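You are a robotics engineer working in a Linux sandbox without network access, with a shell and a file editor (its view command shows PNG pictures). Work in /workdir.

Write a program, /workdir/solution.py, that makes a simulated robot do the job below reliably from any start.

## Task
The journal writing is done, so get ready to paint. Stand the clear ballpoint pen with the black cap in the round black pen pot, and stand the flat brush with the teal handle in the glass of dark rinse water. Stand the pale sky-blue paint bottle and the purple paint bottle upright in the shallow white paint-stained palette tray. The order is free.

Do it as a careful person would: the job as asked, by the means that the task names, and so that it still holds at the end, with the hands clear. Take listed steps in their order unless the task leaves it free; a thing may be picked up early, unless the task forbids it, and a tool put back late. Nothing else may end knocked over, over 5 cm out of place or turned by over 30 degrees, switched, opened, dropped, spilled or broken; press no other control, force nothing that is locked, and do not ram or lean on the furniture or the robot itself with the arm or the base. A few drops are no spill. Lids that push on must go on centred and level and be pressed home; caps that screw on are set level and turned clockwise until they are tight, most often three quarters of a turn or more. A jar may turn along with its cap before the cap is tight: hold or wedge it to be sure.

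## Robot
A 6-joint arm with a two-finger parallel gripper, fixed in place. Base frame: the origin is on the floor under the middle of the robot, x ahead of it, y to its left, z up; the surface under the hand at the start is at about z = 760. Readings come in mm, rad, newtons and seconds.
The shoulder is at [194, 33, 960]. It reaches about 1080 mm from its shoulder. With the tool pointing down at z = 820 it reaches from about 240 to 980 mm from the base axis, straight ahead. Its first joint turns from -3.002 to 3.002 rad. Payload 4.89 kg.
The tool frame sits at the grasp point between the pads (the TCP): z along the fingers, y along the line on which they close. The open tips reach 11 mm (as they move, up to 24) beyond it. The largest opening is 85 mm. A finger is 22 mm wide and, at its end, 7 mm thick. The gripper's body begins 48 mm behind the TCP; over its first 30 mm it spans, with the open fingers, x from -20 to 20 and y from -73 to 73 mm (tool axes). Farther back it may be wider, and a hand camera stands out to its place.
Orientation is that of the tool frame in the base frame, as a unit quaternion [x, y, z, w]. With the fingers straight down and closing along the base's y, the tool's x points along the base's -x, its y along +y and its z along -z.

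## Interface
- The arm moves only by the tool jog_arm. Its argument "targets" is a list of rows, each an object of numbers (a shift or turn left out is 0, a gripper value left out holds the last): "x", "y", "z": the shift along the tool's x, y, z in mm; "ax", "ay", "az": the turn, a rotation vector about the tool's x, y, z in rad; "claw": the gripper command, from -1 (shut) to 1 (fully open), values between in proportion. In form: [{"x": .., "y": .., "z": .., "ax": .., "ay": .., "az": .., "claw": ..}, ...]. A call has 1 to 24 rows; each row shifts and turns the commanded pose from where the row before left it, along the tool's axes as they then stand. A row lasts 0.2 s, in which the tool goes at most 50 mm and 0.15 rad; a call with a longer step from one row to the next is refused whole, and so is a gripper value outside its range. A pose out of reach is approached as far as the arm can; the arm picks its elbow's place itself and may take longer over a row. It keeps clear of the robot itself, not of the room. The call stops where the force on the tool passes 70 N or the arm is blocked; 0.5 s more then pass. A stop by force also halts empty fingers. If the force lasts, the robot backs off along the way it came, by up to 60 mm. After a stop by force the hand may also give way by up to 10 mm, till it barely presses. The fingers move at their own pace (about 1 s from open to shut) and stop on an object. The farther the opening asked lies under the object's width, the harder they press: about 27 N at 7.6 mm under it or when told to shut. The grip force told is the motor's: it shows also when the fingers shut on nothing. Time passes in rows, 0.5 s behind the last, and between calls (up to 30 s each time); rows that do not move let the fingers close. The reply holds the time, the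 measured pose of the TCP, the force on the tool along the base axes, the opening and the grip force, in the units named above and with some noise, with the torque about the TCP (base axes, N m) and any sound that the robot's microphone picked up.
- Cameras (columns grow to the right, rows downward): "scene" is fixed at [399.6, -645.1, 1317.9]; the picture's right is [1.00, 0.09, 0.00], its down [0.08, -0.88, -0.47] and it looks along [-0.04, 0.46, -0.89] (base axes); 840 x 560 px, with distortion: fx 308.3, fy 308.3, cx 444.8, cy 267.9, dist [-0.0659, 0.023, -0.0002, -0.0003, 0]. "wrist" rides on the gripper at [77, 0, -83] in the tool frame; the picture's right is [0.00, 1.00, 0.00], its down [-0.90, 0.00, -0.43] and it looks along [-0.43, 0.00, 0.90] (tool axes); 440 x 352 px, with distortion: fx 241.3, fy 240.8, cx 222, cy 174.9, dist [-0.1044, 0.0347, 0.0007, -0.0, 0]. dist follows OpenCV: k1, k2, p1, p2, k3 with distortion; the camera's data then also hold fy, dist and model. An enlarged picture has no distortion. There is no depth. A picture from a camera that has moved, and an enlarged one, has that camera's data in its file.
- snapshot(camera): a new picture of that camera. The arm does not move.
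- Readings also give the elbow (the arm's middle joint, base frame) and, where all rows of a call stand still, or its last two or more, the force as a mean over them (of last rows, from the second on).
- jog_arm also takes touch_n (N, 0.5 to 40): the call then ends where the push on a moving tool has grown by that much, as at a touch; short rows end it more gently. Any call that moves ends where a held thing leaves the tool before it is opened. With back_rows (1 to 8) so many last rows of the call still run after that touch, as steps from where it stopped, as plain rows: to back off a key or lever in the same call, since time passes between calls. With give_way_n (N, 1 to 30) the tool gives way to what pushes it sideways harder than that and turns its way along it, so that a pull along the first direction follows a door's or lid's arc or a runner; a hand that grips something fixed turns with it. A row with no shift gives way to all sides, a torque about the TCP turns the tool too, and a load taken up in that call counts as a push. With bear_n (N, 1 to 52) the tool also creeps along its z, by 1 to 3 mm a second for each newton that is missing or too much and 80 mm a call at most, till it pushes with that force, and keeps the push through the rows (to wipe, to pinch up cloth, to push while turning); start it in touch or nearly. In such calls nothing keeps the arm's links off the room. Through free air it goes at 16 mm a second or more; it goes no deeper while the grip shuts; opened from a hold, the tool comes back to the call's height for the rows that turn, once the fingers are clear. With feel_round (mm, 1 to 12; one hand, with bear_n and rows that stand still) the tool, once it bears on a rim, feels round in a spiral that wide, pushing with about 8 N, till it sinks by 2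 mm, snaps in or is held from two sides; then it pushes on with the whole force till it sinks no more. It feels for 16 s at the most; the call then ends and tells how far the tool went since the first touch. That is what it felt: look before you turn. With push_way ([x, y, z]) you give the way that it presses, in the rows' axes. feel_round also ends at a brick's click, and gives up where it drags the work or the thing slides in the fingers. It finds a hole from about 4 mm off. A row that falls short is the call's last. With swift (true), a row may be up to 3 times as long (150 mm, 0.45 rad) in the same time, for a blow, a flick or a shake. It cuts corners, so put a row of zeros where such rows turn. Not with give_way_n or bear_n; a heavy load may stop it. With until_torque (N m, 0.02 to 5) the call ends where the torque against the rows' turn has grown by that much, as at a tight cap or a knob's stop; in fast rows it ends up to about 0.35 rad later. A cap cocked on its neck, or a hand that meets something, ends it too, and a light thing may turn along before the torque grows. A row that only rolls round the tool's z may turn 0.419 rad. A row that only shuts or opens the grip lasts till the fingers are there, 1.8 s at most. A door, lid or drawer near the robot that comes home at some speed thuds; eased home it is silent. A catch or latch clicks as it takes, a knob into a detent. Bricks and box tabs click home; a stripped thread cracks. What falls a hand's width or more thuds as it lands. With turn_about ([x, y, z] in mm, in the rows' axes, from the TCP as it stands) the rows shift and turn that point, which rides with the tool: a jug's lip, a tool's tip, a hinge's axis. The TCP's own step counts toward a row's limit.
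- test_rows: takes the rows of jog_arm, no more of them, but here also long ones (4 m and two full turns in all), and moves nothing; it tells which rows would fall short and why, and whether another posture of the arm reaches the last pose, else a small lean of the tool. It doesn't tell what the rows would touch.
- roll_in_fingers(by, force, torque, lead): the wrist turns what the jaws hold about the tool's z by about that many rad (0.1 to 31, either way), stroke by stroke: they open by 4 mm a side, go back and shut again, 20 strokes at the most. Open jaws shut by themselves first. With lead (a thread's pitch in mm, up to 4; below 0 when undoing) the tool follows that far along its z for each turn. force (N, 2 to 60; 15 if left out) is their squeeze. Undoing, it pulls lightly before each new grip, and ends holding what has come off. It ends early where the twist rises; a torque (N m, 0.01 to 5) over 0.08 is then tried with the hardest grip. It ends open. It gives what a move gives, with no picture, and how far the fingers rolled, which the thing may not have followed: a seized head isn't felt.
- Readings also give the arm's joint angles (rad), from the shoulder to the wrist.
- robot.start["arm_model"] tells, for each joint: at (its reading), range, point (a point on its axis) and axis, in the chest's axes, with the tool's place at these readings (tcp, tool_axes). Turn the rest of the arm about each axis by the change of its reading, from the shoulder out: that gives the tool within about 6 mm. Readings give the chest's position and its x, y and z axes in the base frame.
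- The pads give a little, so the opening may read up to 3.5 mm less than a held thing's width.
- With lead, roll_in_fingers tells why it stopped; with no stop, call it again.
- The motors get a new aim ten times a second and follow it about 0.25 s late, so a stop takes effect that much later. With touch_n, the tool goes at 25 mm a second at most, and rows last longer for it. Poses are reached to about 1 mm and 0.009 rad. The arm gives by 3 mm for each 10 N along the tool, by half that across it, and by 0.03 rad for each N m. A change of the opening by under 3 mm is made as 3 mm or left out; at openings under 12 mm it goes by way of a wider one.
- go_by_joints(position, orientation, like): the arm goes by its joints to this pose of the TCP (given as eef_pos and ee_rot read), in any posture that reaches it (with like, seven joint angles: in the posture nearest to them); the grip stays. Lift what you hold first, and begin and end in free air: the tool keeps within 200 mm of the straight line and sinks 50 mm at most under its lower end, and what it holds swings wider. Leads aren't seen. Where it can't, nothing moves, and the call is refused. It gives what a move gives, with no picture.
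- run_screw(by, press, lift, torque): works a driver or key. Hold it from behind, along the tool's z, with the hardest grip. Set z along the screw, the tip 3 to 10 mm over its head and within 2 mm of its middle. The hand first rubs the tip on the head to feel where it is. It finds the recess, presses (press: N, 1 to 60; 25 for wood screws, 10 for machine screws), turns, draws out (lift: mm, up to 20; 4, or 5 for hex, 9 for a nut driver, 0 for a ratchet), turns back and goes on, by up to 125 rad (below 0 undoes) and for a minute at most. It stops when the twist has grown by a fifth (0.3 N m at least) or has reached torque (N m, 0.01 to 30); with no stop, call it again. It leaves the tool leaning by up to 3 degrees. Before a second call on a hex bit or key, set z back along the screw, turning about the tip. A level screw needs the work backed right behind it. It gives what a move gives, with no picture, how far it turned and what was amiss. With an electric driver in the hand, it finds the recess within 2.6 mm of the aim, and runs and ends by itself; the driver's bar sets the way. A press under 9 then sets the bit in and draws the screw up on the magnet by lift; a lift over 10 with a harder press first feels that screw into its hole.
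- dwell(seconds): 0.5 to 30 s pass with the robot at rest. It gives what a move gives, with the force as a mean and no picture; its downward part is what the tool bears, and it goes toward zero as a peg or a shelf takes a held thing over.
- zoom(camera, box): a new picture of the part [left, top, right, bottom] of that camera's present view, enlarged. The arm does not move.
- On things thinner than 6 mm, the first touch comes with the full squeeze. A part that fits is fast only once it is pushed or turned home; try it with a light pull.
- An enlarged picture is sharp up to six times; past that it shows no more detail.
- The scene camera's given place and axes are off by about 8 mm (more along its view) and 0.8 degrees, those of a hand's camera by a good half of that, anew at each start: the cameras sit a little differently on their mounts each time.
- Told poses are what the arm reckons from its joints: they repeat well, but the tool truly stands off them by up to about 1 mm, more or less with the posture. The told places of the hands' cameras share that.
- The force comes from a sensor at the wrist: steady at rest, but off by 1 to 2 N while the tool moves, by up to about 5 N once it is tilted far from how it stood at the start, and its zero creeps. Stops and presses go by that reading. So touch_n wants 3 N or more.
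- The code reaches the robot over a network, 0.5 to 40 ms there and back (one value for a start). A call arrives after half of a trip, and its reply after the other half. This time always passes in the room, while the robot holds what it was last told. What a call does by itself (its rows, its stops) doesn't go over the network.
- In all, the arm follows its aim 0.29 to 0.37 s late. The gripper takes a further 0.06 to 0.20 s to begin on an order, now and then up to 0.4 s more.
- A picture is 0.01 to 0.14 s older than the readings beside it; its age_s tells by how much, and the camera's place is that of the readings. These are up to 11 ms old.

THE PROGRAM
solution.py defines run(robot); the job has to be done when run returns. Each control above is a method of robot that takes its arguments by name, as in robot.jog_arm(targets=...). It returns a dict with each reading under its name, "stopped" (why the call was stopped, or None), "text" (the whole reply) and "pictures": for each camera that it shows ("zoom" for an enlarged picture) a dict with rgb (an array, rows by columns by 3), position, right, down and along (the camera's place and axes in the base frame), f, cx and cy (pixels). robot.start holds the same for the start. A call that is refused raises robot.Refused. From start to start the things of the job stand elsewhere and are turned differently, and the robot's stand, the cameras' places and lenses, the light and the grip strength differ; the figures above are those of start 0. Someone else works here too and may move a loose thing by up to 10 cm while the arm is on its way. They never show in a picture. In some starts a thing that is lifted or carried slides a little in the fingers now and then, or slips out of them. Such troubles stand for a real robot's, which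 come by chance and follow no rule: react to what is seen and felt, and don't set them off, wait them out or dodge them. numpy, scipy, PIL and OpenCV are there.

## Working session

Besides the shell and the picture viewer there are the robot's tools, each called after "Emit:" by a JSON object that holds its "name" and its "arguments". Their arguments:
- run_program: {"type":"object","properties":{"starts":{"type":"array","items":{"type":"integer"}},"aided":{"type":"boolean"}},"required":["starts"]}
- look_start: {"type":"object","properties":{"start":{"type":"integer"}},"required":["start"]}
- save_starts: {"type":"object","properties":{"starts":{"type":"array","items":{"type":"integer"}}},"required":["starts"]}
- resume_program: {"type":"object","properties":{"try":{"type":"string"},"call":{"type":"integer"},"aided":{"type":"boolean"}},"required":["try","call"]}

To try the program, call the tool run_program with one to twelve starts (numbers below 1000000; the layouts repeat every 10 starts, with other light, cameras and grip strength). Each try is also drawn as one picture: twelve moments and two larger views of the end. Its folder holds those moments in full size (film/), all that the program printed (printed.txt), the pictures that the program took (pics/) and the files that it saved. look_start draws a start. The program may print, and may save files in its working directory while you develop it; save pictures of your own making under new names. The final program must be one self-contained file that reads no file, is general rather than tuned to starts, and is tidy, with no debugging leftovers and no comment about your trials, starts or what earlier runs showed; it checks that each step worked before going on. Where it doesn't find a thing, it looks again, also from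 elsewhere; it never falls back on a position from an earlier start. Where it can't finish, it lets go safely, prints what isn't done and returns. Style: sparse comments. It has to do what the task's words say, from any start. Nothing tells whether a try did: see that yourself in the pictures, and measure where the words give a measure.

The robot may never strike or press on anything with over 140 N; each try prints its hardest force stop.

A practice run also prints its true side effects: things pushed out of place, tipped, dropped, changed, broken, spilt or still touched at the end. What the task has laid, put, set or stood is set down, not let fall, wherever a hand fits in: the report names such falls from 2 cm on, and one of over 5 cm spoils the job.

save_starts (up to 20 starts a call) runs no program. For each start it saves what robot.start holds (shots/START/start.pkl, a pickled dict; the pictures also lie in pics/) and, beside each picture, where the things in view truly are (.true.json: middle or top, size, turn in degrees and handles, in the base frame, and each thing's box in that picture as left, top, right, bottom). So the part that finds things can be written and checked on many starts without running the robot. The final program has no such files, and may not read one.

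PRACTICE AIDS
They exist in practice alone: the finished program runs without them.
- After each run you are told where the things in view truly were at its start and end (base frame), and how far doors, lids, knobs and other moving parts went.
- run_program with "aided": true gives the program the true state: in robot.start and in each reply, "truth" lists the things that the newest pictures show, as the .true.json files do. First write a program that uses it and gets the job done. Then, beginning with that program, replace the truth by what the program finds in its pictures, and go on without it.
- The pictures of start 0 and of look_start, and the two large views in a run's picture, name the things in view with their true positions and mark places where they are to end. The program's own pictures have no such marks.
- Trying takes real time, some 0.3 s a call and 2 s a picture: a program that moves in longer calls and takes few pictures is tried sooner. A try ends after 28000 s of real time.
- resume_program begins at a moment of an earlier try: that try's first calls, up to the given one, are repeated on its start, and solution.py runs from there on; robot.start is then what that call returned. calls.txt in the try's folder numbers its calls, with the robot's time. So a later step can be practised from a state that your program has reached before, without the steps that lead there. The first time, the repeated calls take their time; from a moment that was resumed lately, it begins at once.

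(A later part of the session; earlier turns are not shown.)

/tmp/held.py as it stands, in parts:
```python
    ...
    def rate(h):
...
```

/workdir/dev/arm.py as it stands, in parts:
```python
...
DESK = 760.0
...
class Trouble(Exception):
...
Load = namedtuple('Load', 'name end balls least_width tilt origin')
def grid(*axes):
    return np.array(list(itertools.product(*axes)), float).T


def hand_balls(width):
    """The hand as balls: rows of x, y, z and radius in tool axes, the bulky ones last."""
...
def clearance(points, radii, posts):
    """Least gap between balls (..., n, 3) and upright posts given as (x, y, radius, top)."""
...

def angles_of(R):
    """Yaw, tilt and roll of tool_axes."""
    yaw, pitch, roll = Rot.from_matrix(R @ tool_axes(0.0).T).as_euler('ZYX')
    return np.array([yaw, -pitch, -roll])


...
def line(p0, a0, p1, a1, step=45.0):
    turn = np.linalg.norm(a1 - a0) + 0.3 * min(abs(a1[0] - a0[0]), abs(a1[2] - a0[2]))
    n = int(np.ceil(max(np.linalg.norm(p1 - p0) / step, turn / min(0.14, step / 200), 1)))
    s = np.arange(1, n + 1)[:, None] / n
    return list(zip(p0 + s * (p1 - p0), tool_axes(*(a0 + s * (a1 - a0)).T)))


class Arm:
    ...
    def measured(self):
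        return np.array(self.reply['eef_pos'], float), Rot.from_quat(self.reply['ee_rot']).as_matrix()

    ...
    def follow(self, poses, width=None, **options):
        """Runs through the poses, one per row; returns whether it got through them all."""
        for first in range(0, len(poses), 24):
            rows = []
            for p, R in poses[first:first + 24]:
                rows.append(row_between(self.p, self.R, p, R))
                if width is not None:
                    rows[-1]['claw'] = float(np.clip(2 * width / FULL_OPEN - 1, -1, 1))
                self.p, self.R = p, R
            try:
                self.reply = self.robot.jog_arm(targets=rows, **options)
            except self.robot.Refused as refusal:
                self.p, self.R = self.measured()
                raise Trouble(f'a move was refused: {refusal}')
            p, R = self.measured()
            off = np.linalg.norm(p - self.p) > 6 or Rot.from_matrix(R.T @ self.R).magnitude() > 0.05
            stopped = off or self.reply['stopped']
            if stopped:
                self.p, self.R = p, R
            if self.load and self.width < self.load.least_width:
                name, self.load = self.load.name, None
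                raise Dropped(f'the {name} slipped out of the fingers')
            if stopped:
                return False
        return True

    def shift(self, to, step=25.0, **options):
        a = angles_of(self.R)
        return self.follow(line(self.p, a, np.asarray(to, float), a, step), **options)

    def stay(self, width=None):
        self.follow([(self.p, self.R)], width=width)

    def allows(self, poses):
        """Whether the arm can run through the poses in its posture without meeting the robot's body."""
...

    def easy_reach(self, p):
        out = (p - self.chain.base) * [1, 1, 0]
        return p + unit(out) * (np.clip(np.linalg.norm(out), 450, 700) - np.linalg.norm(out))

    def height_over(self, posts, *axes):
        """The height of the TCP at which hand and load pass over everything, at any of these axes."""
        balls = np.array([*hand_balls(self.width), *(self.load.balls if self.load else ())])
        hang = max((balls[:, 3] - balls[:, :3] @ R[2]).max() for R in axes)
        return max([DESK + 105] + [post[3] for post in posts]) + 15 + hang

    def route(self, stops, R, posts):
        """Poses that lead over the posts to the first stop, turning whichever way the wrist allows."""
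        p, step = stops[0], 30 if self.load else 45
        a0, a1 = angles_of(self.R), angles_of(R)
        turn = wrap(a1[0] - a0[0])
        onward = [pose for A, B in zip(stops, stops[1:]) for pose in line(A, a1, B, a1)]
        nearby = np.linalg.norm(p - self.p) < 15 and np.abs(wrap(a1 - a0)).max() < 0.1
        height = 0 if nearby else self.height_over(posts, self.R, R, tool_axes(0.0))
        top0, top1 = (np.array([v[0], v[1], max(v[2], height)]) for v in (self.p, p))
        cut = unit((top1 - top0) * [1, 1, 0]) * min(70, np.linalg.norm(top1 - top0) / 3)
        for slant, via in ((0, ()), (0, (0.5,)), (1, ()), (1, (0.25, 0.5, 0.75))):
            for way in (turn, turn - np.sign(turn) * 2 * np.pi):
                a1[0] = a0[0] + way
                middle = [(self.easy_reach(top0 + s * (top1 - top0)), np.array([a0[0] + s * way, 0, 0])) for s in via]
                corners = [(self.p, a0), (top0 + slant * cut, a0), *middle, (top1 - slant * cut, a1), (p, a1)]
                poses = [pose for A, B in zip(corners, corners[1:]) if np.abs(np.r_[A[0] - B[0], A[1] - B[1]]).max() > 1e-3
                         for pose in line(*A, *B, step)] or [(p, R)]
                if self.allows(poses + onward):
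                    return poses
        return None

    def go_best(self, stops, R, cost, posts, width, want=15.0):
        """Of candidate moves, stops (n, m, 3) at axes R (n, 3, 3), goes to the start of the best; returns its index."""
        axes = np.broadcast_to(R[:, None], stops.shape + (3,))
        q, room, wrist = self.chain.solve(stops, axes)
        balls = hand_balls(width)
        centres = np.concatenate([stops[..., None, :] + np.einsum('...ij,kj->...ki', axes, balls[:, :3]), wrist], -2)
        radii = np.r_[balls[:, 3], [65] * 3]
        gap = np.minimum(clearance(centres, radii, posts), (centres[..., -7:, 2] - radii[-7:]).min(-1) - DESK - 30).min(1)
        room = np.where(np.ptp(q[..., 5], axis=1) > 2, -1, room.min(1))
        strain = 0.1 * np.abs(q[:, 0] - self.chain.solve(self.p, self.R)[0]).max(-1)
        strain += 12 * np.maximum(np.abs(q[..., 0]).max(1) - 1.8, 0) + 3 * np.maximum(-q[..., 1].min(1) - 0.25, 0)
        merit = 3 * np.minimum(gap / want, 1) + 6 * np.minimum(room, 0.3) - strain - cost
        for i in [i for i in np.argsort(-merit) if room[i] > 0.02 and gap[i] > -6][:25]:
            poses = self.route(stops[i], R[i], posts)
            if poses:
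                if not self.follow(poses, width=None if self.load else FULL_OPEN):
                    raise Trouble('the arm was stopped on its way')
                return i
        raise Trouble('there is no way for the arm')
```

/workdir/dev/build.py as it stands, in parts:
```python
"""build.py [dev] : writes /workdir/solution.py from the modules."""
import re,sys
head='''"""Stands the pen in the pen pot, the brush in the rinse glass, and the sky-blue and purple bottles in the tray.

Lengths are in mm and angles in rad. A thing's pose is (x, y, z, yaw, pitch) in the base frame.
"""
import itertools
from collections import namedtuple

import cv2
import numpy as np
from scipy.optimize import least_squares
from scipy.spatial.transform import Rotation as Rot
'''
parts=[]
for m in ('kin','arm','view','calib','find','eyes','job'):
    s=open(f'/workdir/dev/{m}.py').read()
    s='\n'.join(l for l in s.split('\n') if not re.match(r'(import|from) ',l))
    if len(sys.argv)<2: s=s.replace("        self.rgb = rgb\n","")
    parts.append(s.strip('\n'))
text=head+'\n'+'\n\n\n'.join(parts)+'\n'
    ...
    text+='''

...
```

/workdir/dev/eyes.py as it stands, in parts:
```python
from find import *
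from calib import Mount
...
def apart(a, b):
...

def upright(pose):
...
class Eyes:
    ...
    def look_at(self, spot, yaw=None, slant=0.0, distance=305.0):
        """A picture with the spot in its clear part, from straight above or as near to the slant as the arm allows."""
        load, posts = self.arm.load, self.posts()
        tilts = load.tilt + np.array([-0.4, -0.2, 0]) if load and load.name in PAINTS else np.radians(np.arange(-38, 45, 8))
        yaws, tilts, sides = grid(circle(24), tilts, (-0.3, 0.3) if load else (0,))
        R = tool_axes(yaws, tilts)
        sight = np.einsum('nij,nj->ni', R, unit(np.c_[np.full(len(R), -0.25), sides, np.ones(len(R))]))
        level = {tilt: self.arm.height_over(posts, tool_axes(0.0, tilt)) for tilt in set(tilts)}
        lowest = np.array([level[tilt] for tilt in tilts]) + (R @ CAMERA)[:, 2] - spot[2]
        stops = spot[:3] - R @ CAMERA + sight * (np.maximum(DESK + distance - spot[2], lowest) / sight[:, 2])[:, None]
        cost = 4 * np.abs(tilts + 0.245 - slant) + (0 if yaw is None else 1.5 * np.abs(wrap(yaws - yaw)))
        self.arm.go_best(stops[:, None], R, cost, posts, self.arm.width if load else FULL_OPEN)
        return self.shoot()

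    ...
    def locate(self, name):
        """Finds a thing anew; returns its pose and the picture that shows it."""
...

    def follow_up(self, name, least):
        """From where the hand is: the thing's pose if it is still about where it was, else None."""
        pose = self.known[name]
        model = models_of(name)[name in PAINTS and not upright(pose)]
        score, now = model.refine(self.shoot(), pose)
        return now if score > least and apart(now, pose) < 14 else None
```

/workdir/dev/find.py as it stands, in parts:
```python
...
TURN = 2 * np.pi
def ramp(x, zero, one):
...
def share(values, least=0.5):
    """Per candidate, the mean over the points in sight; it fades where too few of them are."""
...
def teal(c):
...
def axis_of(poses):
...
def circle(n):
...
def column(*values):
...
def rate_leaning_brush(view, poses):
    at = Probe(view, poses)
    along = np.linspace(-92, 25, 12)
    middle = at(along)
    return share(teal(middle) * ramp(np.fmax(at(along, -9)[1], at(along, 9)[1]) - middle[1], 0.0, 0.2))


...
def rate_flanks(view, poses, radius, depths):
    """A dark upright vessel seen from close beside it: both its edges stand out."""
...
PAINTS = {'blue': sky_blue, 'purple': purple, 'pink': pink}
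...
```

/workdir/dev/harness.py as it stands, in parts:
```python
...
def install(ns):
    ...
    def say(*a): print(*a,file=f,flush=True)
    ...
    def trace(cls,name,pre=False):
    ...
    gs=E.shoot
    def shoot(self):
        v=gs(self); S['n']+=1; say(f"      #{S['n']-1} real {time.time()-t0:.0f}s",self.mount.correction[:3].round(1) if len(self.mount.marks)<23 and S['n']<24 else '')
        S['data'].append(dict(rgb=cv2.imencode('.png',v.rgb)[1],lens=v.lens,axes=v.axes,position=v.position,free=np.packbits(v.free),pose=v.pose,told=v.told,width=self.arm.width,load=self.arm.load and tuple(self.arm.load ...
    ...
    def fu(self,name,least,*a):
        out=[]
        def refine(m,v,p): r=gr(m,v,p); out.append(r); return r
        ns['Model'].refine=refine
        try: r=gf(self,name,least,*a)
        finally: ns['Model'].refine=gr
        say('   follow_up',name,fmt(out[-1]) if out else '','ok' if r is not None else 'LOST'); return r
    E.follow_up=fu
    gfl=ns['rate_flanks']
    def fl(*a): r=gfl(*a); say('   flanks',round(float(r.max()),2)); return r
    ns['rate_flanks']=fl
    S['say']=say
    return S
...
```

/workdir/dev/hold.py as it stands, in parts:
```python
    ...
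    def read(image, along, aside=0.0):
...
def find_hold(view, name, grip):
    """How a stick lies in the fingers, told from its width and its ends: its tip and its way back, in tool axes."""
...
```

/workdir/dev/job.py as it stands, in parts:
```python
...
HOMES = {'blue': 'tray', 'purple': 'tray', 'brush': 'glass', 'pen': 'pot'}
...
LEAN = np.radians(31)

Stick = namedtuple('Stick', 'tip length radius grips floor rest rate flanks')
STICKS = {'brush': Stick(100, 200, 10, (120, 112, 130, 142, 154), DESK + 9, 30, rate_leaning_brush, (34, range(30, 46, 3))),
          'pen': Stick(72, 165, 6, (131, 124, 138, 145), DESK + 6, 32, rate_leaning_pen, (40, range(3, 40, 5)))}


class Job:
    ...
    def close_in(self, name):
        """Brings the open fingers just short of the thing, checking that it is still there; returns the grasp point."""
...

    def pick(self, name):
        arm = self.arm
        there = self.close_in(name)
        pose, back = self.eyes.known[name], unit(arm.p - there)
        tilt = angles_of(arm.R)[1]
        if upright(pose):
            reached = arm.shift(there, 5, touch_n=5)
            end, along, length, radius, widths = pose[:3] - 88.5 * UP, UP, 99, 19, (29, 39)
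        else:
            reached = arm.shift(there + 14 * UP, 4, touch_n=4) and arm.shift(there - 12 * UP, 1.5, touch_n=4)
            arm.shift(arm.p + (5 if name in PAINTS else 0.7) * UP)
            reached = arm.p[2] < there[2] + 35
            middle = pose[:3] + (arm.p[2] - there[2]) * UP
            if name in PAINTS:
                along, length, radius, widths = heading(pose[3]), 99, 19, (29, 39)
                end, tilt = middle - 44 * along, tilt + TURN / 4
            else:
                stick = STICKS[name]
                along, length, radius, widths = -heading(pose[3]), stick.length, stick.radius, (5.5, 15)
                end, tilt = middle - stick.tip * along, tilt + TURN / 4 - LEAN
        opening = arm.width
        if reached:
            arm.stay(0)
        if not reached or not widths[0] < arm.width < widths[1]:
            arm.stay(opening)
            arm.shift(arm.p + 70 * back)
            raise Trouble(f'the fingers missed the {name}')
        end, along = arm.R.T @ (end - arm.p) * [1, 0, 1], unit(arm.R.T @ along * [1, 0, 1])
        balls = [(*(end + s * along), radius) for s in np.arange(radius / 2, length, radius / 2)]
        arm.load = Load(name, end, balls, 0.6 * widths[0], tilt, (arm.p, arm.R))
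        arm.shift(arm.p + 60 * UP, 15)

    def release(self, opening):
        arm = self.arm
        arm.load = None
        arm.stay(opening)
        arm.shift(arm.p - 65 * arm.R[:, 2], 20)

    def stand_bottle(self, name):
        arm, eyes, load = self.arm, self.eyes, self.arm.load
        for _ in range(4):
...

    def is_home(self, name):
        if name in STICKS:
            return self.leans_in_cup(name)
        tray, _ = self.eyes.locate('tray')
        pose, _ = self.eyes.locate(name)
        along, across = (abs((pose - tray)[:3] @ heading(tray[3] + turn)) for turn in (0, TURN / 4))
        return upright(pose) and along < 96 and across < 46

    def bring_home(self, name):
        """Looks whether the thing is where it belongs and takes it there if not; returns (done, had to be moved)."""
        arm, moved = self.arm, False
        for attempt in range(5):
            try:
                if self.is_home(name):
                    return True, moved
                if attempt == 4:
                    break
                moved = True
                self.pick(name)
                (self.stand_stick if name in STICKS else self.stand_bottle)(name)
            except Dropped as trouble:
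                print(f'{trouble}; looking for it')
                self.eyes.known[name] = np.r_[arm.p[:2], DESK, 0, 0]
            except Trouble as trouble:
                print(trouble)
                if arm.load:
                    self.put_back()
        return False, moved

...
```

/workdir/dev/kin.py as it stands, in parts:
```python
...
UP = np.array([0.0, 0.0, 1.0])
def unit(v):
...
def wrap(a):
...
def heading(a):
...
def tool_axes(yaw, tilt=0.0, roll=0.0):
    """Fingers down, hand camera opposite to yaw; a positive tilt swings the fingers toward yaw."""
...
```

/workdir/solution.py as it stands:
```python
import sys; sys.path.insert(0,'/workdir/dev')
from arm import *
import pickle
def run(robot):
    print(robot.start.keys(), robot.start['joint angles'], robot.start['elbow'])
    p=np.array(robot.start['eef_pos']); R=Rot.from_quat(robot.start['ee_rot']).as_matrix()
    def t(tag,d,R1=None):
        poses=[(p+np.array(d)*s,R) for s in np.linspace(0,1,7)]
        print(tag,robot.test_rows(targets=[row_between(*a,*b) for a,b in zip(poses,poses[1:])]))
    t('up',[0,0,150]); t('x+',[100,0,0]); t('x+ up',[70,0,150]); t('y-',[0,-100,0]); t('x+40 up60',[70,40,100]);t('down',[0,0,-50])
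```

```bash
cd /workdir/dev; python - <<'E'
s=open('arm.py').read()
s=s.replace('''def angles_of(R):''','''def placed(balls, p, R):
    return p[..., None, :] + np.einsum('...ij,kj->...ki', R, balls[:, :3])


def angles_of(R):''')
old=s[s.index("    def height_over("):s.index("    def go_best(")]
new='''    def height_over(self, posts, *axes):
        """The height of the TCP at which the hand passes over everything, and so does its load even if it swings."""
        balls = hand_balls(self.width)
        hangs = [(balls[:, 3] - balls[:, :3] @ R[2]).max() for R in axes]
        if self.load:
            hangs.append(np.linalg.norm(self.load.end) + 12)
        return max([DESK + 105] + [post[3] for post in posts]) + 15 + max(hangs)

    def keeps_clear(self, poses, posts):
        balls = np.array([*hand_balls(self.width), *(self.load.balls if self.load else ())])
        gaps = clearance(placed(balls, *map(np.array, zip((self.p, self.R), *poses))), balls[:, 3], posts)
        return gaps.min() > min(gaps[0], gaps[-1], 5) - 1

    def route(self, stops, R, posts):
        """Poses that lead over the posts to the first stop, turning whichever way the wrist allows."""
        p, step = stops[0], 30 if self.load else 45
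        a0, a1 = angles_of(self.R), angles_of(R)
        turn = wrap(a1[0] - a0[0])
        onward = [pose for A, B in zip(stops, stops[1:]) for pose in line(A, a1, B, a1)]
        nearby = np.linalg.norm(p - self.p) < 15 and np.abs(wrap(a1 - a0)).max() < 0.1
        height = 0 if nearby else self.height_over(posts, self.R, R, tool_axes(0.0))
        tops = np.array([(*v[:2], max(v[2], height)) for v in (self.p, p)])
        outward = unit((tops - self.chain.base) * [1, 1, 0])
        frontward = np.cross(outward, UP) * np.tanh(3 * outward[:, 1:2])
        inward = unit([self.easy_reach(top) - top for top in tops])
        # Near the robot's mast and at full stretch the hand can rise and sink only aslant.
        for slant, via in itertools.product((0, 100 * frontward, 70 * inward), ((), (0.25, 0.5, 0.75))):
            top0, top1 = tops + slant
            for way in (turn, turn - np.sign(turn) * 2 * np.pi):
                a1[0] = a0[0] + way
                middle = [(self.easy_reach(top0 + s * (top1 - top0)), np.array([a0[0] + s * way, 0, 0])) for s in via]
                corners = [(self.p, a0), (top0, a0), *middle, (top1, a1), (p, a1)]
                poses = [pose for A, B in zip(corners, corners[1:]) if np.abs(np.r_[A[0] - B[0], A[1] - B[1]]).max() > 1e-3
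                         for pose in line(*A, *B, step)] or [(p, R)]
                if self.keeps_clear(poses, posts) and self.allows(poses + onward):
                    return poses
        return None

'''
s=s.replace(old,new)
s=s.replace("np.concatenate([stops[..., None, :] + np.einsum('...ij,kj->...ki', axes, balls[:, :3]), wrist], -2)","np.concatenate([placed(balls, stops, axes), wrist], -2)")
s=s.replace("""    def easy_reach(self, p):
        out = (p - self.chain.base) * [1, 1, 0]
        return p + unit(out)""","""    def easy_reach(self, p):
        out = (p[:3] - self.chain.base) * [1, 1, 0]
        return p[:3] + unit(out)""")
open('arm.py','w').write(s)

s=open('eyes.py').read()
s=s.replace("from find import *","from hold import *")
s=s.replace("""        self.arm.go_best(stops[:, None]""","""        if load:
            cost += np.linalg.norm(stops[:, :2] - self.middle(), axis=1) / 120
        self.arm.go_best(stops[:, None]""")
s=s.replace("""    def shoot(self):""",'''    def middle(self):
        """A place well within the desk."""
        return np.mean([pose[:2] for pose in self.known.values()] or [self.arm.p[:2]], 0)

    def shoot(self):''')
s=s.replace('''    def follow_up(self, name, least):''','''    def rate_again(self, name, rate):
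        """From where the hand is: how well the thing shows where it was."""
        offsets = np.pad(grid(range(-4, 5, 2), range(-4, 5, 2)).T, ((0, 0), (0, 3)))
        return rate(self.shoot(), self.known[name] + offsets).max()

    def follow_up(self, name, least):''')
open('eyes.py','w').write(s)

s=open('find.py').read()
s=s.replace("""    return share(teal(middle) * ramp(np.fmax(at(along, -9)[1], at(along, 9)[1]) - middle[1], 0.0, 0.2))
""","""    handle = share(teal(middle) * ramp(np.fmax(at(along, -9)[1], at(along, 9)[1]) - middle[1], 0.0, 0.2))
    return handle * (1 - 0.7 * share(teal(at(np.array([-112, -120, -128])))))
""")
open('find.py','w').write(s)

s=open('job.py').read()
s=s.replace('''Stick = namedtuple('Stick', 'tip length radius grips floor rest rate flanks')
STICKS = {'brush': Stick(100, 200, 10, (120, 112, 130, 142, 154), DESK + 9, 30, rate_leaning_brush, (34, range(30, 46, 3))),
          'pen': Stick(72, 165, 6, (131, 124, 138, 145), DESK + 6, 32, rate_leaning_pen, (40, range(3, 40, 5)))}
''','''Shape = namedtuple('Shape', 'length radius widths lean')
BOTTLE = Shape(99, 19, (29, 39), 0)
SHAPES = {'blue': BOTTLE, 'purple': BOTTLE, 'brush': Shape(200, 10, (5.5, 15), LEAN), 'pen': Shape(165, 6, (5.5, 15), LEAN)}

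# A stick's tip from its middle, its grips from its tip, its cup's floor and inner radius, and how stick and cup are rated.
Stick = namedtuple('Stick', 'tip grips floor rest rate_leaning rate_cup')
STICKS = {'brush': Stick(100, (120, 112, 130, 142, 154), DESK + 9, 30, rate_leaning_brush,
                         lambda view, poses: rate_flanks(view, poses, 34, range(30, 46, 3))),
          'pen': Stick(72, (131, 124, 138, 145), DESK + 6, 32, rate_leaning_pen,
                       lambda view, poses: rate_flanks(view, poses, 40, range(3, 40, 5)))}


def make_load(name, end, along, origin):
    length, radius, widths, lean = SHAPES[name]
    balls = [(*(end + s * along), radius) for s in np.arange(radius / 2, length, radius / 2)]
    return Load(name, end, balls, 0.6 * widths[0], np.arctan2(-along[0], -along[2]) - lean, origin)
''')
old=s[s.index("    def pick("):s.index("    def is_home(")]
new='''    def pick(self, name):
        arm = self.arm
        there = self.close_in(name)
        pose, back, opening = self.eyes.known[name], unit(arm.p - there), arm.width
        if upright(pose):
            reached = arm.shift(there, 5, touch_n=5)
            end, along = pose[:3] - 88.5 * UP, UP
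        else:
            if arm.shift(there + 14 * UP, 4, touch_n=4):
                arm.shift(there - 12 * UP, 1.5, touch_n=4)
            arm.shift(arm.p + (5 if name in PAINTS else 0.7) * UP)
            reached = arm.p[2] < there[2] + 35
            along, to_end = (heading(pose[3]), 44) if name in PAINTS else (-heading(pose[3]), STICKS[name].tip)
            end = pose[:3] + (arm.p[2] - there[2]) * UP - to_end * along
        if reached:
            arm.stay(0)
        least, most = SHAPES[name].widths
        if not (reached and least < arm.width < most):
            arm.stay(opening)
            arm.shift(arm.p + 70 * back)
            raise Trouble(f'the fingers missed the {name}')
        arm.load = make_load(name, (end - arm.p) @ arm.R * [1, 0, 1], unit(along @ arm.R * [1, 0, 1]), (arm.p, arm.R))
        arm.shift(arm.p + 60 * UP, 15)

    def release(self, opening):
        arm = self.arm
        arm.load = None
        arm.stay(opening)
        arm.shift(arm.p - 65 * arm.R[:, 2], 20)

    def stand_bottle(self, name, tray, sure):
        arm, eyes, load = self.arm, self.eyes, self.arm.load
        posts = eyes.posts()
        yaw, along, across = grid(circle(36), (-38, 38, -60, 60, 0), (0, -20, 20))
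        R = tool_axes(yaw, load.tilt)
        foot = tray[:3] + along[:, None] * heading(tray[3]) + across[:, None] * heading(tray[3] + TURN / 4) - 13 * UP
        there = foot - R @ load.end
        free = clearance(foot[:, None] + 25 * UP, 17.5, [post for post in posts if post[3] > DESK + 25])
        cost = np.abs(np.abs(along) - 38) / 25 + np.abs(across) / 25 + np.maximum(35 - free, 0) / 4
        stops = np.stack([there + 115 * UP, there + 60 * UP, there, there - 65 * R[..., 2]], 1)
        i = arm.go_best(stops, R, cost, posts, 55, want=25)
        arm.shift(there[i] + 28 * UP, 5, touch_n=5)
        if sure or eyes.rate_again('tray', rate_tray) > 0.55:
            touched = not arm.shift(there[i] - 20 * UP, 2.5, touch_n=4)
            if touched and arm.p[2] - there[i, 2] < (30 if sure else 11):
                eyes.known[name] = np.r_[foot[i] + 88.5 * UP, 0, TURN / 4]
                self.release(55)
                return True
        arm.shift(stops[i, 0])
        return False

    def aim_stick(self, name, cup):
        """Brings the stick's tip over the cup, anew if it has swung in the fingers; returns the hand's way in."""
        arm, eyes = self.arm, self.eyes
        yaw, depth = circle(36), cup[2] - STICKS[name].floor
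        for _ in range(4):
            load = arm.load
            R = tool_axes(yaw, load.tilt)
            over = cup[:3] - R @ load.end
            there = over - depth * UP - np.array([heading(a) for a in yaw]) * depth * np.tan(LEAN) / 2
            stops = np.stack([over + 30 * UP, over, there, there - 65 * R[..., 2]], 1)
            i = arm.go_best(stops, R, 0, eyes.posts(), 30)
            end, along = find_hold(eyes.shoot(), name, np.linalg.norm(load.end - 20 * UP))
            if np.linalg.norm(end - load.end) < 13:
                return over[i], there[i]
            print(f'the {name} has shifted in the fingers')
            arm.load = make_load(name, end, along, load.origin)
        raise Trouble(f'the {name} does not stay put in the fingers')

    def stand_stick(self, name, cup, sure):
        arm, eyes, stick = self.arm, self.eyes, STICKS[name]
        over, there = self.aim_stick(name, cup)
        inside = arm.shift(over - 10 * UP, 5, touch_n=4) and arm.shift(there + 22 * UP, 5, touch_n=4)
        if inside and (sure or eyes.rate_again(HOMES[name], stick.rate_cup) > 0.8):
            if not arm.shift(there - 18 * UP, 1.5, touch_n=3) or sure:
                arm.shift(arm.p + 1.5 * UP)
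                pose = np.r_[arm.p + arm.R @ arm.load.end, angles_of(arm.R)[0] + np.pi, LEAN - TURN / 4]
                pose[:3] -= stick.tip * axis_of(pose)
                eyes.leaning[name] = pose
                eyes.known.pop(name)
                self.release(32)
                return True
        arm.shift(over)
        arm.shift(over + 30 * UP)
        return False

    def stand(self, name):
        """Stands the load in its home. A home that was in doubt but is found unmoved is taken as sure."""
        doubted = None
        for _ in range(4):
            home, _ = self.eyes.locate(HOMES[name])
            sure = doubted is not None and apart(doubted, home) < 6
            if (self.stand_stick if name in STICKS else self.stand_bottle)(name, home, sure):
                return
            doubted = home
        raise Trouble(f'the {name} would not go into the {HOMES[name]}')

    def put_back(self):
        """Sets the load down again where it was taken up."""
        arm = self.arm
        p, R = arm.load.origin
        try:
            arm.go_best((p + column(np.linalg.norm(arm.load.end) + 10, 0) * UP)[None], R[None], 0, self.eyes.posts(), arm.width)
        except Dropped:
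            return
        except Trouble:
            p = np.r_[arm.p[:2], DESK]
        arm.shift(p - 15 * UP, 4, touch_n=4)
        self.release(arm.width + 20)

    def leans_in_cup(self, name):
        """Whether two views, one of them from the side, agree on the stick standing on the cup's floor."""
        eyes, stick = self.eyes, STICKS[name]
        cup, view = eyes.locate(HOMES[name])
        x, y, side = grid(range(-40, 41, 4), range(-40, 41, 4), circle(90))
        rim = np.c_[np.cos(side), np.sin(side), 0 * side]
        tip = np.c_[x, y, np.full(len(x), stick.floor - cup[2])]
        fits = (np.hypot(x, y) < stick.rest + 8) & (np.sum(tip * rim, 1) < -20)
        u = unit(tip - stick.rest * rim)[fits]
        poses = np.c_[cup[:3] + tip[fits] - stick.tip * u, np.arctan2(u[:, 1], u[:, 0]), np.arcsin(u[:, 2])]
        scores = [stick.rate_leaning(view, poses)]
        if scores[0].max() > 0.3 or name in eyes.leaning:
            likely = poses[scores[0].argmax()] if scores[0].max() > 0.5 else eyes.leaning.get(name, poses[scores[0].argmax()])
            for turn in sorted((-TURN / 4, TURN / 4), key=lambda t: abs(wrap(likely[3] + t - angles_of(self.arm.R)[0]))):
                scores.append(stick.rate_leaning(eyes.look_at(cup, likely[3] + turn, 0.45), poses))
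                agreed = np.sort(scores, 0)[-2]
                if agreed.max() > 0.45:
                    eyes.leaning[name] = poses[agreed.argmax()]
                    return True
        if eyes.leaning.pop(name, None) is not None:
            eyes.known[name] = np.r_[cup[:2], DESK, 0, 0]
        return False

'''
s=s.replace(old,new)
s=s.replace("                (self.stand_stick if name in STICKS else self.stand_bottle)(name)\n","                self.stand(name)\n")
open('job.py','w').write(s)

s=open('build.py').read().replace("'find','eyes'","'find','hold','eyes'"); open('build.py','w').write(s)
s=open('harness.py').read()
a=s.index("    gfl=ns['rate_flanks']"); b=s.index("    S['say']")
s=s[:a]+'''    trace(E,'rate_again')
    gfh=ns['find_hold']
    def fh(v,n,g): r=gfh(v,n,g); say('   hold',n,round(g),r[0].round(),round(np.degrees(np.arctan2(-r[1][2],-r[1][0])))); return r
    ns['find_hold']=fh
    for n,st in list(ns['STICKS'].items()):
        def rl(v,p,g=st.rate_leaning):
            r=g(v,p); S['lean']=S.get('lean',[])[-2:]+[r]
            say('   leaning',round(float(r.max()),2),'with last',round(float(np.minimum(r,S['lean'][-2]).max()),2) if len(S['lean'])>1 and len(r)==len(S['lean'][-2]) else ''); return r
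        ns['STICKS'][n]=st._replace(rate_leaning=rl)
'''+s[b:]
open('harness.py','w').write(s)
E
python build.py dev; cd ..; python -c "import solution"
```

```text
1181 lines
```

Emit:
{"name": "run_program", "arguments": {"starts": [203,210,211,214]}}

```text
start 203: the program ran to its end; ended at 333 s after 257 calls; force stops 0; side effects: none; picture: runs/020_start203/film.png
truly, at the start (base frame, mm): ballpoint pen middle [674.0, -311.0, 768.0], turned -130.0 degrees; pen pot middle [538.0, -468.0, 811.0], turned 95.0 degrees; flat brush middle [337.0, -472.0, 765.0], turned 104.0 degrees; rinse glass middle [511.0, -118.0, 800.0], turned 74.0 degrees; paint bottle middle [873.0, 203.0, 807.0], turned 82.0 degrees; palette tray top [382.0, 81.0, 764.0], turned 79.0 degrees; paint bottle middle [899.0, 180.0, 807.0], turned -28.0 degrees; pebble picture offcut middle [600.0, 265.0, 764.0], its own corners [[582.0, 277.0, 764.0], [579.0, 261.0, 764.0], [618.0, 253.0, 763.0], [621.0, 269.0, 764.0]], 100% lying open; palette tray middle [382.0, 81.0, 769.0], turned 79.0 degrees; cream paper sheet middle [642.0, 312.0, 763.0], its own corners [[571.0, 377.0, 763.0], [564.0, 257.0, 763.0], [713.0, 248.0, 763.0], [721.0, 368.0, 763.0]], 100% lying open; night picture middle [655.0, 309.0, 764.0], its own corners [[635.0, 343.0, 764.0], [625.0, 284.0, 764.0], [674.0, 275.0, 764.0], [685.0, 334.0, 764.0]], 100% lying open; tree picture middle [697.0, 292.0, 765.0], its own corners [[722.0, 361.0, 764.0], [623.0, 285.0, 764.0], [672.0, 222.0, 763.0], [771.0, 298.0, 766.0]], 100% lying open; blue paint flip lid middle [873.0, 203.0, 859.0], turned to -0.0 degrees (shut 0.0, open 150.0); paint bottle cap middle [873.0, 203.0, 848.0], turned 82.0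 degrees; journal front pages middle [747.0, -71.0, 771.0], turned to 180.8 degrees (shut 0.0, open 183.0); pink clip jaw middle [821.0, 24.0, 783.0], turned to 11.9 degrees (shut 0.0, open 34.0)
truly, at the end (base frame, mm): ballpoint pen middle [531.0, -467.0, 824.0], turned -121.0 degrees; pen pot middle [538.0, -468.0, 811.0], turned 95.0 degrees; flat brush middle [525.0, -90.0, 845.0], turned -115.0 degrees; rinse glass middle [511.0, -118.0, 800.0], turned 74.0 degrees; paint bottle middle [389.0, 118.0, 808.0], turned 60.0 degrees; palette tray top [382.0, 81.0, 764.0], turned 79.0 degrees; paint bottle middle [373.0, 43.0, 808.0], turned -64.0 degrees; pen cap middle [491.0, -478.0, 879.0], turned -121.0 degrees; kraft art board middle [632.0, -605.0, 761.0], turned 3.0 degrees; paint towel middle [750.0, -429.0, 774.0], its own corners [[695.0, -331.0, 766.0], [690.0, -340.0, 772.0], [677.0, -342.0, 776.0], [702.0, -332.0, 783.0]], 27% lying open; wooden stamp middle [655.0, -770.0, 773.0], turned -93.0 degrees; wooden stamp middle [730.0, -770.0, 773.0], turned -86.0 degrees; heat tool switch middle [898.0, -638.0, 812.0], slid to 0.0 (shut 0.0, open 12.0); heat tool middle [874.0, -650.0, 784.0], turned -152.0 degrees
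truly, parts that move: blue paint flip lid turns from 0 (shut) to 150 (open) degrees: -0 at the start, -0 to 0.7 on the way, -0 at the end; journal front pages turns from 0 (shut) to 183 (open) degrees: 180.8 at the start, 180.8 to 180.8 on the way, 180.8 at the end; pink clip jaw turns from 0 (shut) to 34 (open) degrees: 11.9 at the start, 11.9 to 11.9 on the way, 11.9 at the end; purple paint flip lid turns from 0 (shut) to 150 (open) degrees: -0 at the start, -0 to -0 on the way, -0 at the end; pink paint flip lid turns from 0 (shut) to 150 (open) degrees: -0 at the start, -0 to -0 on the way, -0 at the end; written journal page turns from 0 (shut) to 181 (open) degrees: -0 at the start, -0 to -0 on the way, -0 at the end; stamp case lid turns from 0 (shut) to 175 (open) degrees: -0 at the start, -0 to -0 on the way, -0 at the end; heat tool switch slides from 0 (shut) to 12 (open) mm: 0 at the start, 0 to 0 on the way, 0 at the end
Done: the pen, the brush and both bottles are in their places.

start 210: the program ran to its end; ended at 346 s after 250 calls; force stops 0; side effects: none; picture: runs/020_start210/film.png
truly, at the start (base frame, mm): ballpoint pen middle [363.0, -661.0, 768.0], turned -175.0 degrees; pen pot middle [161.0, -467.0, 809.0], turned -179.0 degrees; flat brush middle [14.0, -586.0, 765.0], turned 49.0 degrees; rinse glass middle [424.0, -341.0, 800.0], turned 29.0 degrees; paint bottle middle [867.0, -438.0, 807.0], turned 37.0 degrees; palette tray top [606.0, -57.0, 764.0], turned -112.0 degrees; paint bottle middle [869.0, -473.0, 807.0], turned -73.0 degrees; palette tray middle [606.0, -57.0, 769.0], turned -112.0 degrees; pebble picture offcut middle [718.0, -202.0, 764.0], its own corners [[713.0, -180.0, 764.0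], [700.0, -189.0, 764.0], [723.0, -223.0, 763.0], [736.0, -214.0, 764.0]], 100% lying open
truly, at the end (base frame, mm): ballpoint pen middle [155.0, -470.0, 823.0], turned -142.0 degrees; pen pot middle [161.0, -467.0, 809.0], turned -179.0 degrees; flat brush middle [452.0, -325.0, 844.0], turned -147.0 degrees; rinse glass middle [424.0, -341.0, 800.0], turned 29.0 degrees; paint bottle middle [620.0, -22.0, 808.0], turned 123.0 degrees; paint bottle middle [592.0, -92.0, 808.0], turned 54.0 degrees; pen cap middle [128.0, -499.0, 879.0], turned -142.0 degrees; paint towel middle [333.0, -798.0, 774.0], its own corners [[364.0, -690.0, 766.0], [353.0, -693.0, 772.0], [343.0, -685.0, 776.0], [368.0, -695.0, 783.0]], 27% lying open; kraft art board middle [125.0, -839.0, 761.0], turned -42.0 degrees
truly, parts that move: journal front pages turns from 0 (shut) to 183 (open) degrees: 180.8 at the start, 180.8 to 180.8 on the way, 180.8 at the end; blue paint flip lid turns from 0 (shut) to 150 (open) degrees: -0 at the start, -0 to 1.1 on the way, -0 at the end; pink clip jaw turns from 0 (shut) to 34 (open) degrees: 11.9 at the start, 11.9 to 11.9 on the way, 11.9 at the end; pink paint flip lid turns from 0 (shut) to 150 (open) degrees: -0 at the start, -0 to -0 on the way, -0 at the end; purple paint flip lid turns from 0 (shut) to 150 (open) degrees: -0 at the start, -0 to -0 on the way, -0 at the end; written journal page turns from 0 (shut) to 181 (open) degrees: -0 at the start, -0 to -0 on the way, -0 at the end; stamp case lid turns from 0 (shut) to 175 (open) degrees: -0 at the start, -0 to -0 on the way, -0 at the end; blank journal page turns from 0 (shut) to 181 (open) degrees: -0 at the start, -0 to -0 on the way, -0 at the end
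Done: the pen, the brush and both bottles are in their places.

start 211: the program ran to its end; ended at 355 s after 254 calls; force stops 0; side effects: none; picture: runs/020_start211/film.png
truly, at the start (base frame, mm): ballpoint pen middle [327.0, -697.0, 768.0], turned -175.0 degrees; pen pot middle [45.0, -702.0, 809.0], turned -79.0 degrees; flat brush middle [148.0, -469.0, 765.0], turned -25.0 degrees; rinse glass middle [385.0, -358.0, 800.0], turned -10.0 degrees; paint bottle middle [832.0, -474.0, 807.0], turned 37.0 degrees; palette tray top [574.0, -59.0, 764.0], turned 139.0 degrees; paint bottle middle [833.0, -508.0, 807.0], turned -73.0 degrees; pen cap middle [259.0, -704.0, 769.0], turned -175.0 degrees
truly, at the end (base frame, mm): ballpoint pen middle [38.0, -701.0, 822.0], turned 146.0 degrees; pen pot middle [45.0, -702.0, 809.0], turned -79.0 degrees; flat brush middle [376.0, -389.0, 845.0], turned 78.0 degrees; rinse glass middle [385.0, -358.0, 800.0], turned -10.0 degrees; paint bottle middle [604.0, -82.0, 808.0], turned 140.0 degrees; palette tray top [574.0, -59.0, 764.0], turned 139.0 degrees; paint bottle middle [544.0, -33.0, 808.0], turned 4.0 degrees; pen cap middle [1.0, -685.0, 878.0], turned 146.0 degrees; kraft art board middle [90.0, -875.0, 761.0], turned -42.0 degrees; paint towel middle [297.0, -834.0, 774.0], its own corners [[329.0, -726.0, 766.0], [318.0, -728.0, 772.0], [307.0, -720.0, 776.0], [332.0, -731.0, 783.0]], 27% lying open; wooden stamp middle [-11.0, -1008.0, 773.0], turned -138.0 degrees; wooden stamp middle [42.0, -1061.0, 773.0], turned -131.0 degrees
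truly, parts that move: blue paint flip lid turns from 0 (shut) to 150 (open) degrees: -0 at the start, -0 to 0.2 on the way, -0 at the end; pink paint flip lid turns from 0 (shut) to 150 (open) degrees: -0 at the start, -0 to -0 on the way, -0 at the end; pink clip jaw turns from 0 (shut) to 34 (open) degrees: 11.9 at the start, 11.9 to 11.9 on the way, 11.9 at the end; purple paint flip lid turns from 0 (shut) to 150 (open) degrees: -0 at the start, -0 to 0.4 on the way, 0 at the end; journal front pages turns from 0 (shut) to 183 (open) degrees: 180.8 at the start, 180.8 to 180.8 on the way, 180.8 at the end; written journal page turns from 0 (shut) to 181 (open) degrees: -0 at the start, -0 to -0 on the way, -0 at the end; heat tool switch slides from 0 (shut) to 12 (open) mm: 0 at the start, 0 to 0 on the way, 0 at the end; stamp case lid turns from 0 (shut) to 175 (open) degrees: -0 at the start, -0 to -0 on the way, -0 at the end
Done: the pen, the brush and both bottles are in their places.

start 214: the program ran to its end; ended at 353 s after 255 calls; force stops 0; side effects: none; picture: runs/020_start214/film.png
truly, at the start (base frame, mm): ballpoint pen middle [363.0, -661.0, 768.0], turned -175.0 degrees; pen pot middle [87.0, -699.0, 809.0], turned 104.0 degrees; flat brush middle [81.0, -558.0, 765.0], turned 49.0 degrees; rinse glass middle [270.0, -349.0, 800.0], turned 21.0 degrees; paint bottle middle [867.0, -438.0, 807.0], turned 37.0 degrees; palette tray top [625.0, -34.0, 764.0], turned -84.0 degrees; paint bottle middle [869.0, -473.0, 807.0], turned -73.0 degrees; palette tray middle [625.0, -34.0, 769.0], turned -84.0 degrees
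truly, at the end (base frame, mm): ballpoint pen middle [82.0, -697.0, 823.0], turned 132.0 degrees; pen pot middle [87.0, -699.0, 809.0], turned 104.0 degrees; flat brush middle [239.0, -355.0, 845.0], turned 7.0 degrees; rinse glass middle [270.0, -349.0, 800.0], turned 21.0 degrees; paint bottle middle [628.0, -70.0, 808.0], turned 51.0 degrees; palette tray top [625.0, -34.0, 764.0], turned -84.0 degrees; paint bottle middle [621.0, 3.0, 808.0], turned -35.0 degrees; pen cap middle [45.0, -682.0, 878.0], turned 132.0 degrees; kraft art board middle [125.0, -839.0, 761.0], turned -42.0 degrees; paint towel middle [333.0, -798.0, 774.0], its own corners [[364.0, -690.0, 766.0], [353.0, -693.0, 772.0], [343.0, -685.0, 776.0], [368.0, -695.0, 783.0]], 27% lying open; wooden stamp middle [25.0, -972.0, 773.0], turned -138.0 degrees; wooden stamp middle [78.0, -1025.0, 773.0], turned -131.0 degrees; wooden stamp middle [11.0, -1057.0, 773.0], turned -129.0 degrees
truly, parts that move: journal front pages turns from 0 (shut) to 183 (open) degrees: 180.8 at the start, 180.8 to 180.8 on the way, 180.8 at the end; blue paint flip lid turns from 0 (shut) to 150 (open) degrees: -0 at the start, -0 to 0.1 on the way, -0 at the end; pink clip jaw turns from 0 (shut) to 34 (open) degrees: 11.9 at the start, 11.9 to 11.9 on the way, 11.9 at the end; pink paint flip lid turns from 0 (shut) to 150 (open) degrees: -0 at the start, -0 to -0 on the way, -0 at the end; purple paint flip lid turns from 0 (shut) to 150 (open) degrees: -0 at the start, -0 to -0 on the way, -0 at the end; written journal page turns from 0 (shut) to 181 (open) degrees: -0 at the start, -0 to -0 on the way, -0 at the end; blank journal page turns from 0 (shut) to 181 (open) degrees: -0 at the start, -0 to -0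 on the way, -0 at the end; stamp case lid turns from 0 (shut) to 175 (open) degrees: -0 at the start, -0 to -0 on the way, -0 at the end
Done: the pen, the brush and both bottles are in their places.
```

```bash
cd /workdir; for s in 203 210 211 214; do echo == $s; grep -E 'hold|leaning|rate_again|LOST|!!' runs/020_start$s/log.txt | cut -c1-80 | sed 's/^ *//' | tr '\n' ';'; echo; done; sed -n '/>> pick (brush/,/>> is_home/p' runs/020_start203/log.txt | grep -v real | cut -c1-130 | tail -20
```

```text
== 203
rate_again (tray _) -> 0.90;rate_again (tray _) -> 0.73;leaning 0.08 with last ;hold brush 120 [117.   0.  24.] 2;rate_again (glass _) -> 1.00;leaning 1.0 with last 0.04;leaning 0.99 with last 0.92;leaning 0.13 with last ;hold pen 131 [130.   0.  16.] -2;rate_again (pot _) -> 1.00;leaning 1.0 with last 0.06;leaning 0.85 with last 0.85;leaning 0.99 with last ;leaning 1.0 with last 0.99;leaning 1.0 with last ;leaning 0.97 with last 0.95;
== 210
rate_again (tray _) -> 0.90;rate_again (tray _) -> 0.90;leaning 0.19 with last ;hold brush 120 [117.   0.  19.] 0;rate_again (glass _) -> 1.00;leaning 1.0 with last 0.09;leaning 1.0 with last 1.0;leaning 0.19 with last ;hold pen 131 [132.   0.  18.] -1;rate_again (pot _) -> 1.00;leaning 1.0 with last 0.13;leaning 0.98 with last 0.97;leaning 1.0 with last ;leaning 1.0 with last 1.0;leaning 1.0 with last ;leaning 0.94 with last 0.94;
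== 211
rate_again (tray _) -> 0.80;rate_again (tray _) -> 0.98;leaning 0.19 with last ;hold brush 120 [120.   0.  22.] 1;rate_again (glass _) -> 1.00;leaning 1.0 with last 0.16;leaning 1.0 with last 1.0;leaning 0.11 with last ;hold pen 130 [130.   0.  18.] -1;rate_again (pot _) -> 1.00;leaning 0.99 with last 0.08;leaning 0.64 with last 0.6;leaning 1.0 with last ;leaning 1.0 with last 1.0;leaning 0.97 with last ;leaning 0.63 with last 0.61;
== 214
rate_again (tray _) -> 0.88;rate_again (tray _) -> 0.95;leaning 0.05 with last ;hold brush 119 [118.   0.  16.] -1;rate_again (glass _) -> 1.00;leaning 1.0 with last 0.05;leaning 0.91 with last 0.9;leaning 0.07 with last ;hold pen 130 [130.   0.  17.] -1;rate_again (pot _) -> 1.00;leaning 1.0 with last 0.07;leaning 0.55 with last 0.52;!! examine (tray [625.4, -32.7, 777.0, 275.9, 0.0]) Trouble('the arm was stopp;leaning 1.0 with last ;leaning 1.0 with last 1.0;leaning 1.0 with last ;leaning 1.0 with last 1.0;
   follow_up brush (0.89 [338.4, -471.0, 766.0, 103.3, 0.0]) ok
      t=199.1 p=[341.3, -490.1, 799.7] a=[-77.0, -0.0] w=30.5 F=[0.2, 0.6, 0.2]  
      t=202.4 p=[341.2, -489.9, 783.5] a=[-77.0, -0.0] w=30.8 F=[0.6, 0.2, 0.8] stopped in row 13: TOUCH 
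      t=204.6 p=[341.2, -490.1, 784.6] a=[-77.0, -0.0] w=9.7 F=[0.8, 0.3, 0.4]  
      t=206.0 p=[341.3, -489.6, 844.6] a=[-77.0, -0.0] w=9.7 F=[0.4, 0.6, -1.0]  
   pick (brush) -> None
      t=211.3 p=[482.5, -26.4, 1013.2] a=[52.0, -14.0] w=9.7 F=[0.5, -1.1, -0.9]  
   examine (glass [511.2, -118.1, 840.0, 0.0, 90.0]) -> (0.96 [511.3, -118.2, 840.0, 0.0, 90.0] _)
   locate (glass) -> ([511.3, -118.2, 840.0, 0.0, 90.0] _)
>> stand_stick (brush [511.3, -118.2, 840.0, 0.0, 90.0] False)
      t=215.4 p=[531.4, -77.5, 981.5] a=[65.0, 59.0] w=9.7 F=[0.8, 1.6, 2.8]  
   hold brush 120 [117.   0.  24.] 2
      t=218.8 p=[531.9, -77.7, 942.0] a=[65.0, 59.0] w=9.7 F=[1.1, 2.2, 3.1]  
      t=221.2 p=[522.8, -97.0, 902.6] a=[65.0, 59.0] w=9.7 F=[0.9, 2.0, 2.9]  
   rate_again (glass _) -> 1.00
      t=226.4 p=[522.9, -96.5, 877.7] a=[65.0, 59.0] w=9.7 F=[0.5, 1.2, 3.1] stopped in row 19: TOUCH 
      t=228.6 p=[522.8, -96.7, 879.6] a=[65.0, 59.0] w=31.6 F=[0.3, 1.8, 3.2]  
      t=230.1 p=[498.4, -147.0, 912.8] a=[65.0, 59.0] w=31.6 F=[1.1, 2.0, 2.5]  
   stand_stick (brush [511.3, -118.2, 840.0, 0.0, 90.0] False) -> True
>> is_home (brush)
```

```bash
cd /workdir; grep -B6 -A12 '!!' runs/020_start214/log.txt | cut -c1-400
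```

```text
      t=315.5 p=[87.6, -696.7, 996.5] a=[-112.0, 10.0] w=85.1 F=[-0.3, -0.2, -0.4]  
      #52 real 296s 
   leaning 0.55 with last 0.52
   is_home (pen) -> True
>> is_home (blue)
      t=320.9 p=[601.6, -79.6, 971.6] a=[-112.0, -14.0] w=85.1 F=[-0.2, -0.7, 0.2]  
  !! examine (tray [625.4, -32.7, 777.0, 275.9, 0.0]) Trouble('the arm was stopped on its way')
      t=322.4 p=[604.7, -84.2, 1110.9] a=[-112.0, -14.0] w=85.1 F=[0.2, -1.2, 0.6]  
      #53 real 301s 
      t=328.6 p=[646.4, 16.5, 1111.4] a=[67.0, -14.0] w=85.1 F=[-0.6, 0.0, -0.5]  
      #54 real 305s 
      t=331.3 p=[659.1, 9.5, 977.7] a=[52.0, -14.0] w=85.1 F=[-0.3, 0.7, 1.3]  
      #55 real 307s 
   examine (tray [625.7, -32.9, 777.0, 95.8, 0.0]) -> (0.98 [625.7, -31.7, 777.0, 95.9, 0.0] _)
   locate (tray) -> ([625.7, -31.7, 777.0, 95.9, 0.0] _)
      t=333.4 p=[663.2, -27.6, 977.9] a=[52.0, -14.0] w=85.1 F=[-0.4, 0.2, 0.7]  
      #56 real 309s 
   examine (blue [629.6, -70.5, 851.5, 0.0, 90.0]) -> (1.00 [628.6, -69.6, 851.5, 0.0, 90.0] _)
   locate (blue) -> ([628.6, -69.6, 851.5, 0.0, 90.0] _)
```

```bash
cd /workdir/dev; python - <<'E'
s=open('arm.py').read()
s=s.replace("off = np.linalg.norm(p - self.p) > 6 or Rot.from_matrix(R.T @ self.R).magnitude() > 0.05","off = np.linalg.norm(p - self.p) > 15 or Rot.from_matrix(R.T @ self.R).magnitude() > 0.06")
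s=s.replace("""        self.follow([(self.p, self.R)], width=width)
""","""        self.follow([(self.p, self.R)], width=width)
        self.p = self.measured()[0]
""")
open('arm.py','w').write(s)
E
cat > p_drop.py <<'E'
"""Practice only: lets the load fall at a random point of its way, to exercise the recovery."""
import numpy as np
def patch(ns,S,robot,chance='0.7',salt='0'):
    rng=np.random.default_rng(int(abs(robot.start['pictures']['wrist']['f'])*1000)+int(salt))
    plan={n:int(rng.integers(4,44)) for n in ('blue','purple','brush','pen') if rng.random()<float(chance)}
    S['say']('PLAN',plan)
    A=ns['Arm']; g=A.follow
    def follow(self,poses,width=None,**o):
        n=self.load and self.load.name
        if n in plan and not o and width is None and len(poses)>1:
            if plan[n]<len(poses):
                k=plan.pop(n); load,self.load=self.load,None; w=self.width
                if k>3: g(self,poses[:k-3])
                g(self,poses[max(k-3,0):k+1],w+14)
                S['say']('FORCED DROP',n,self.p.round())
                self.load=load
                return g(self,[(self.p,self.R)],0)
            plan[n]-=len(poses)
        return g(self,poses,width,**o)
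    A.follow=follow
E
python build.py dev p_drop
```

```text
1182 lines
```

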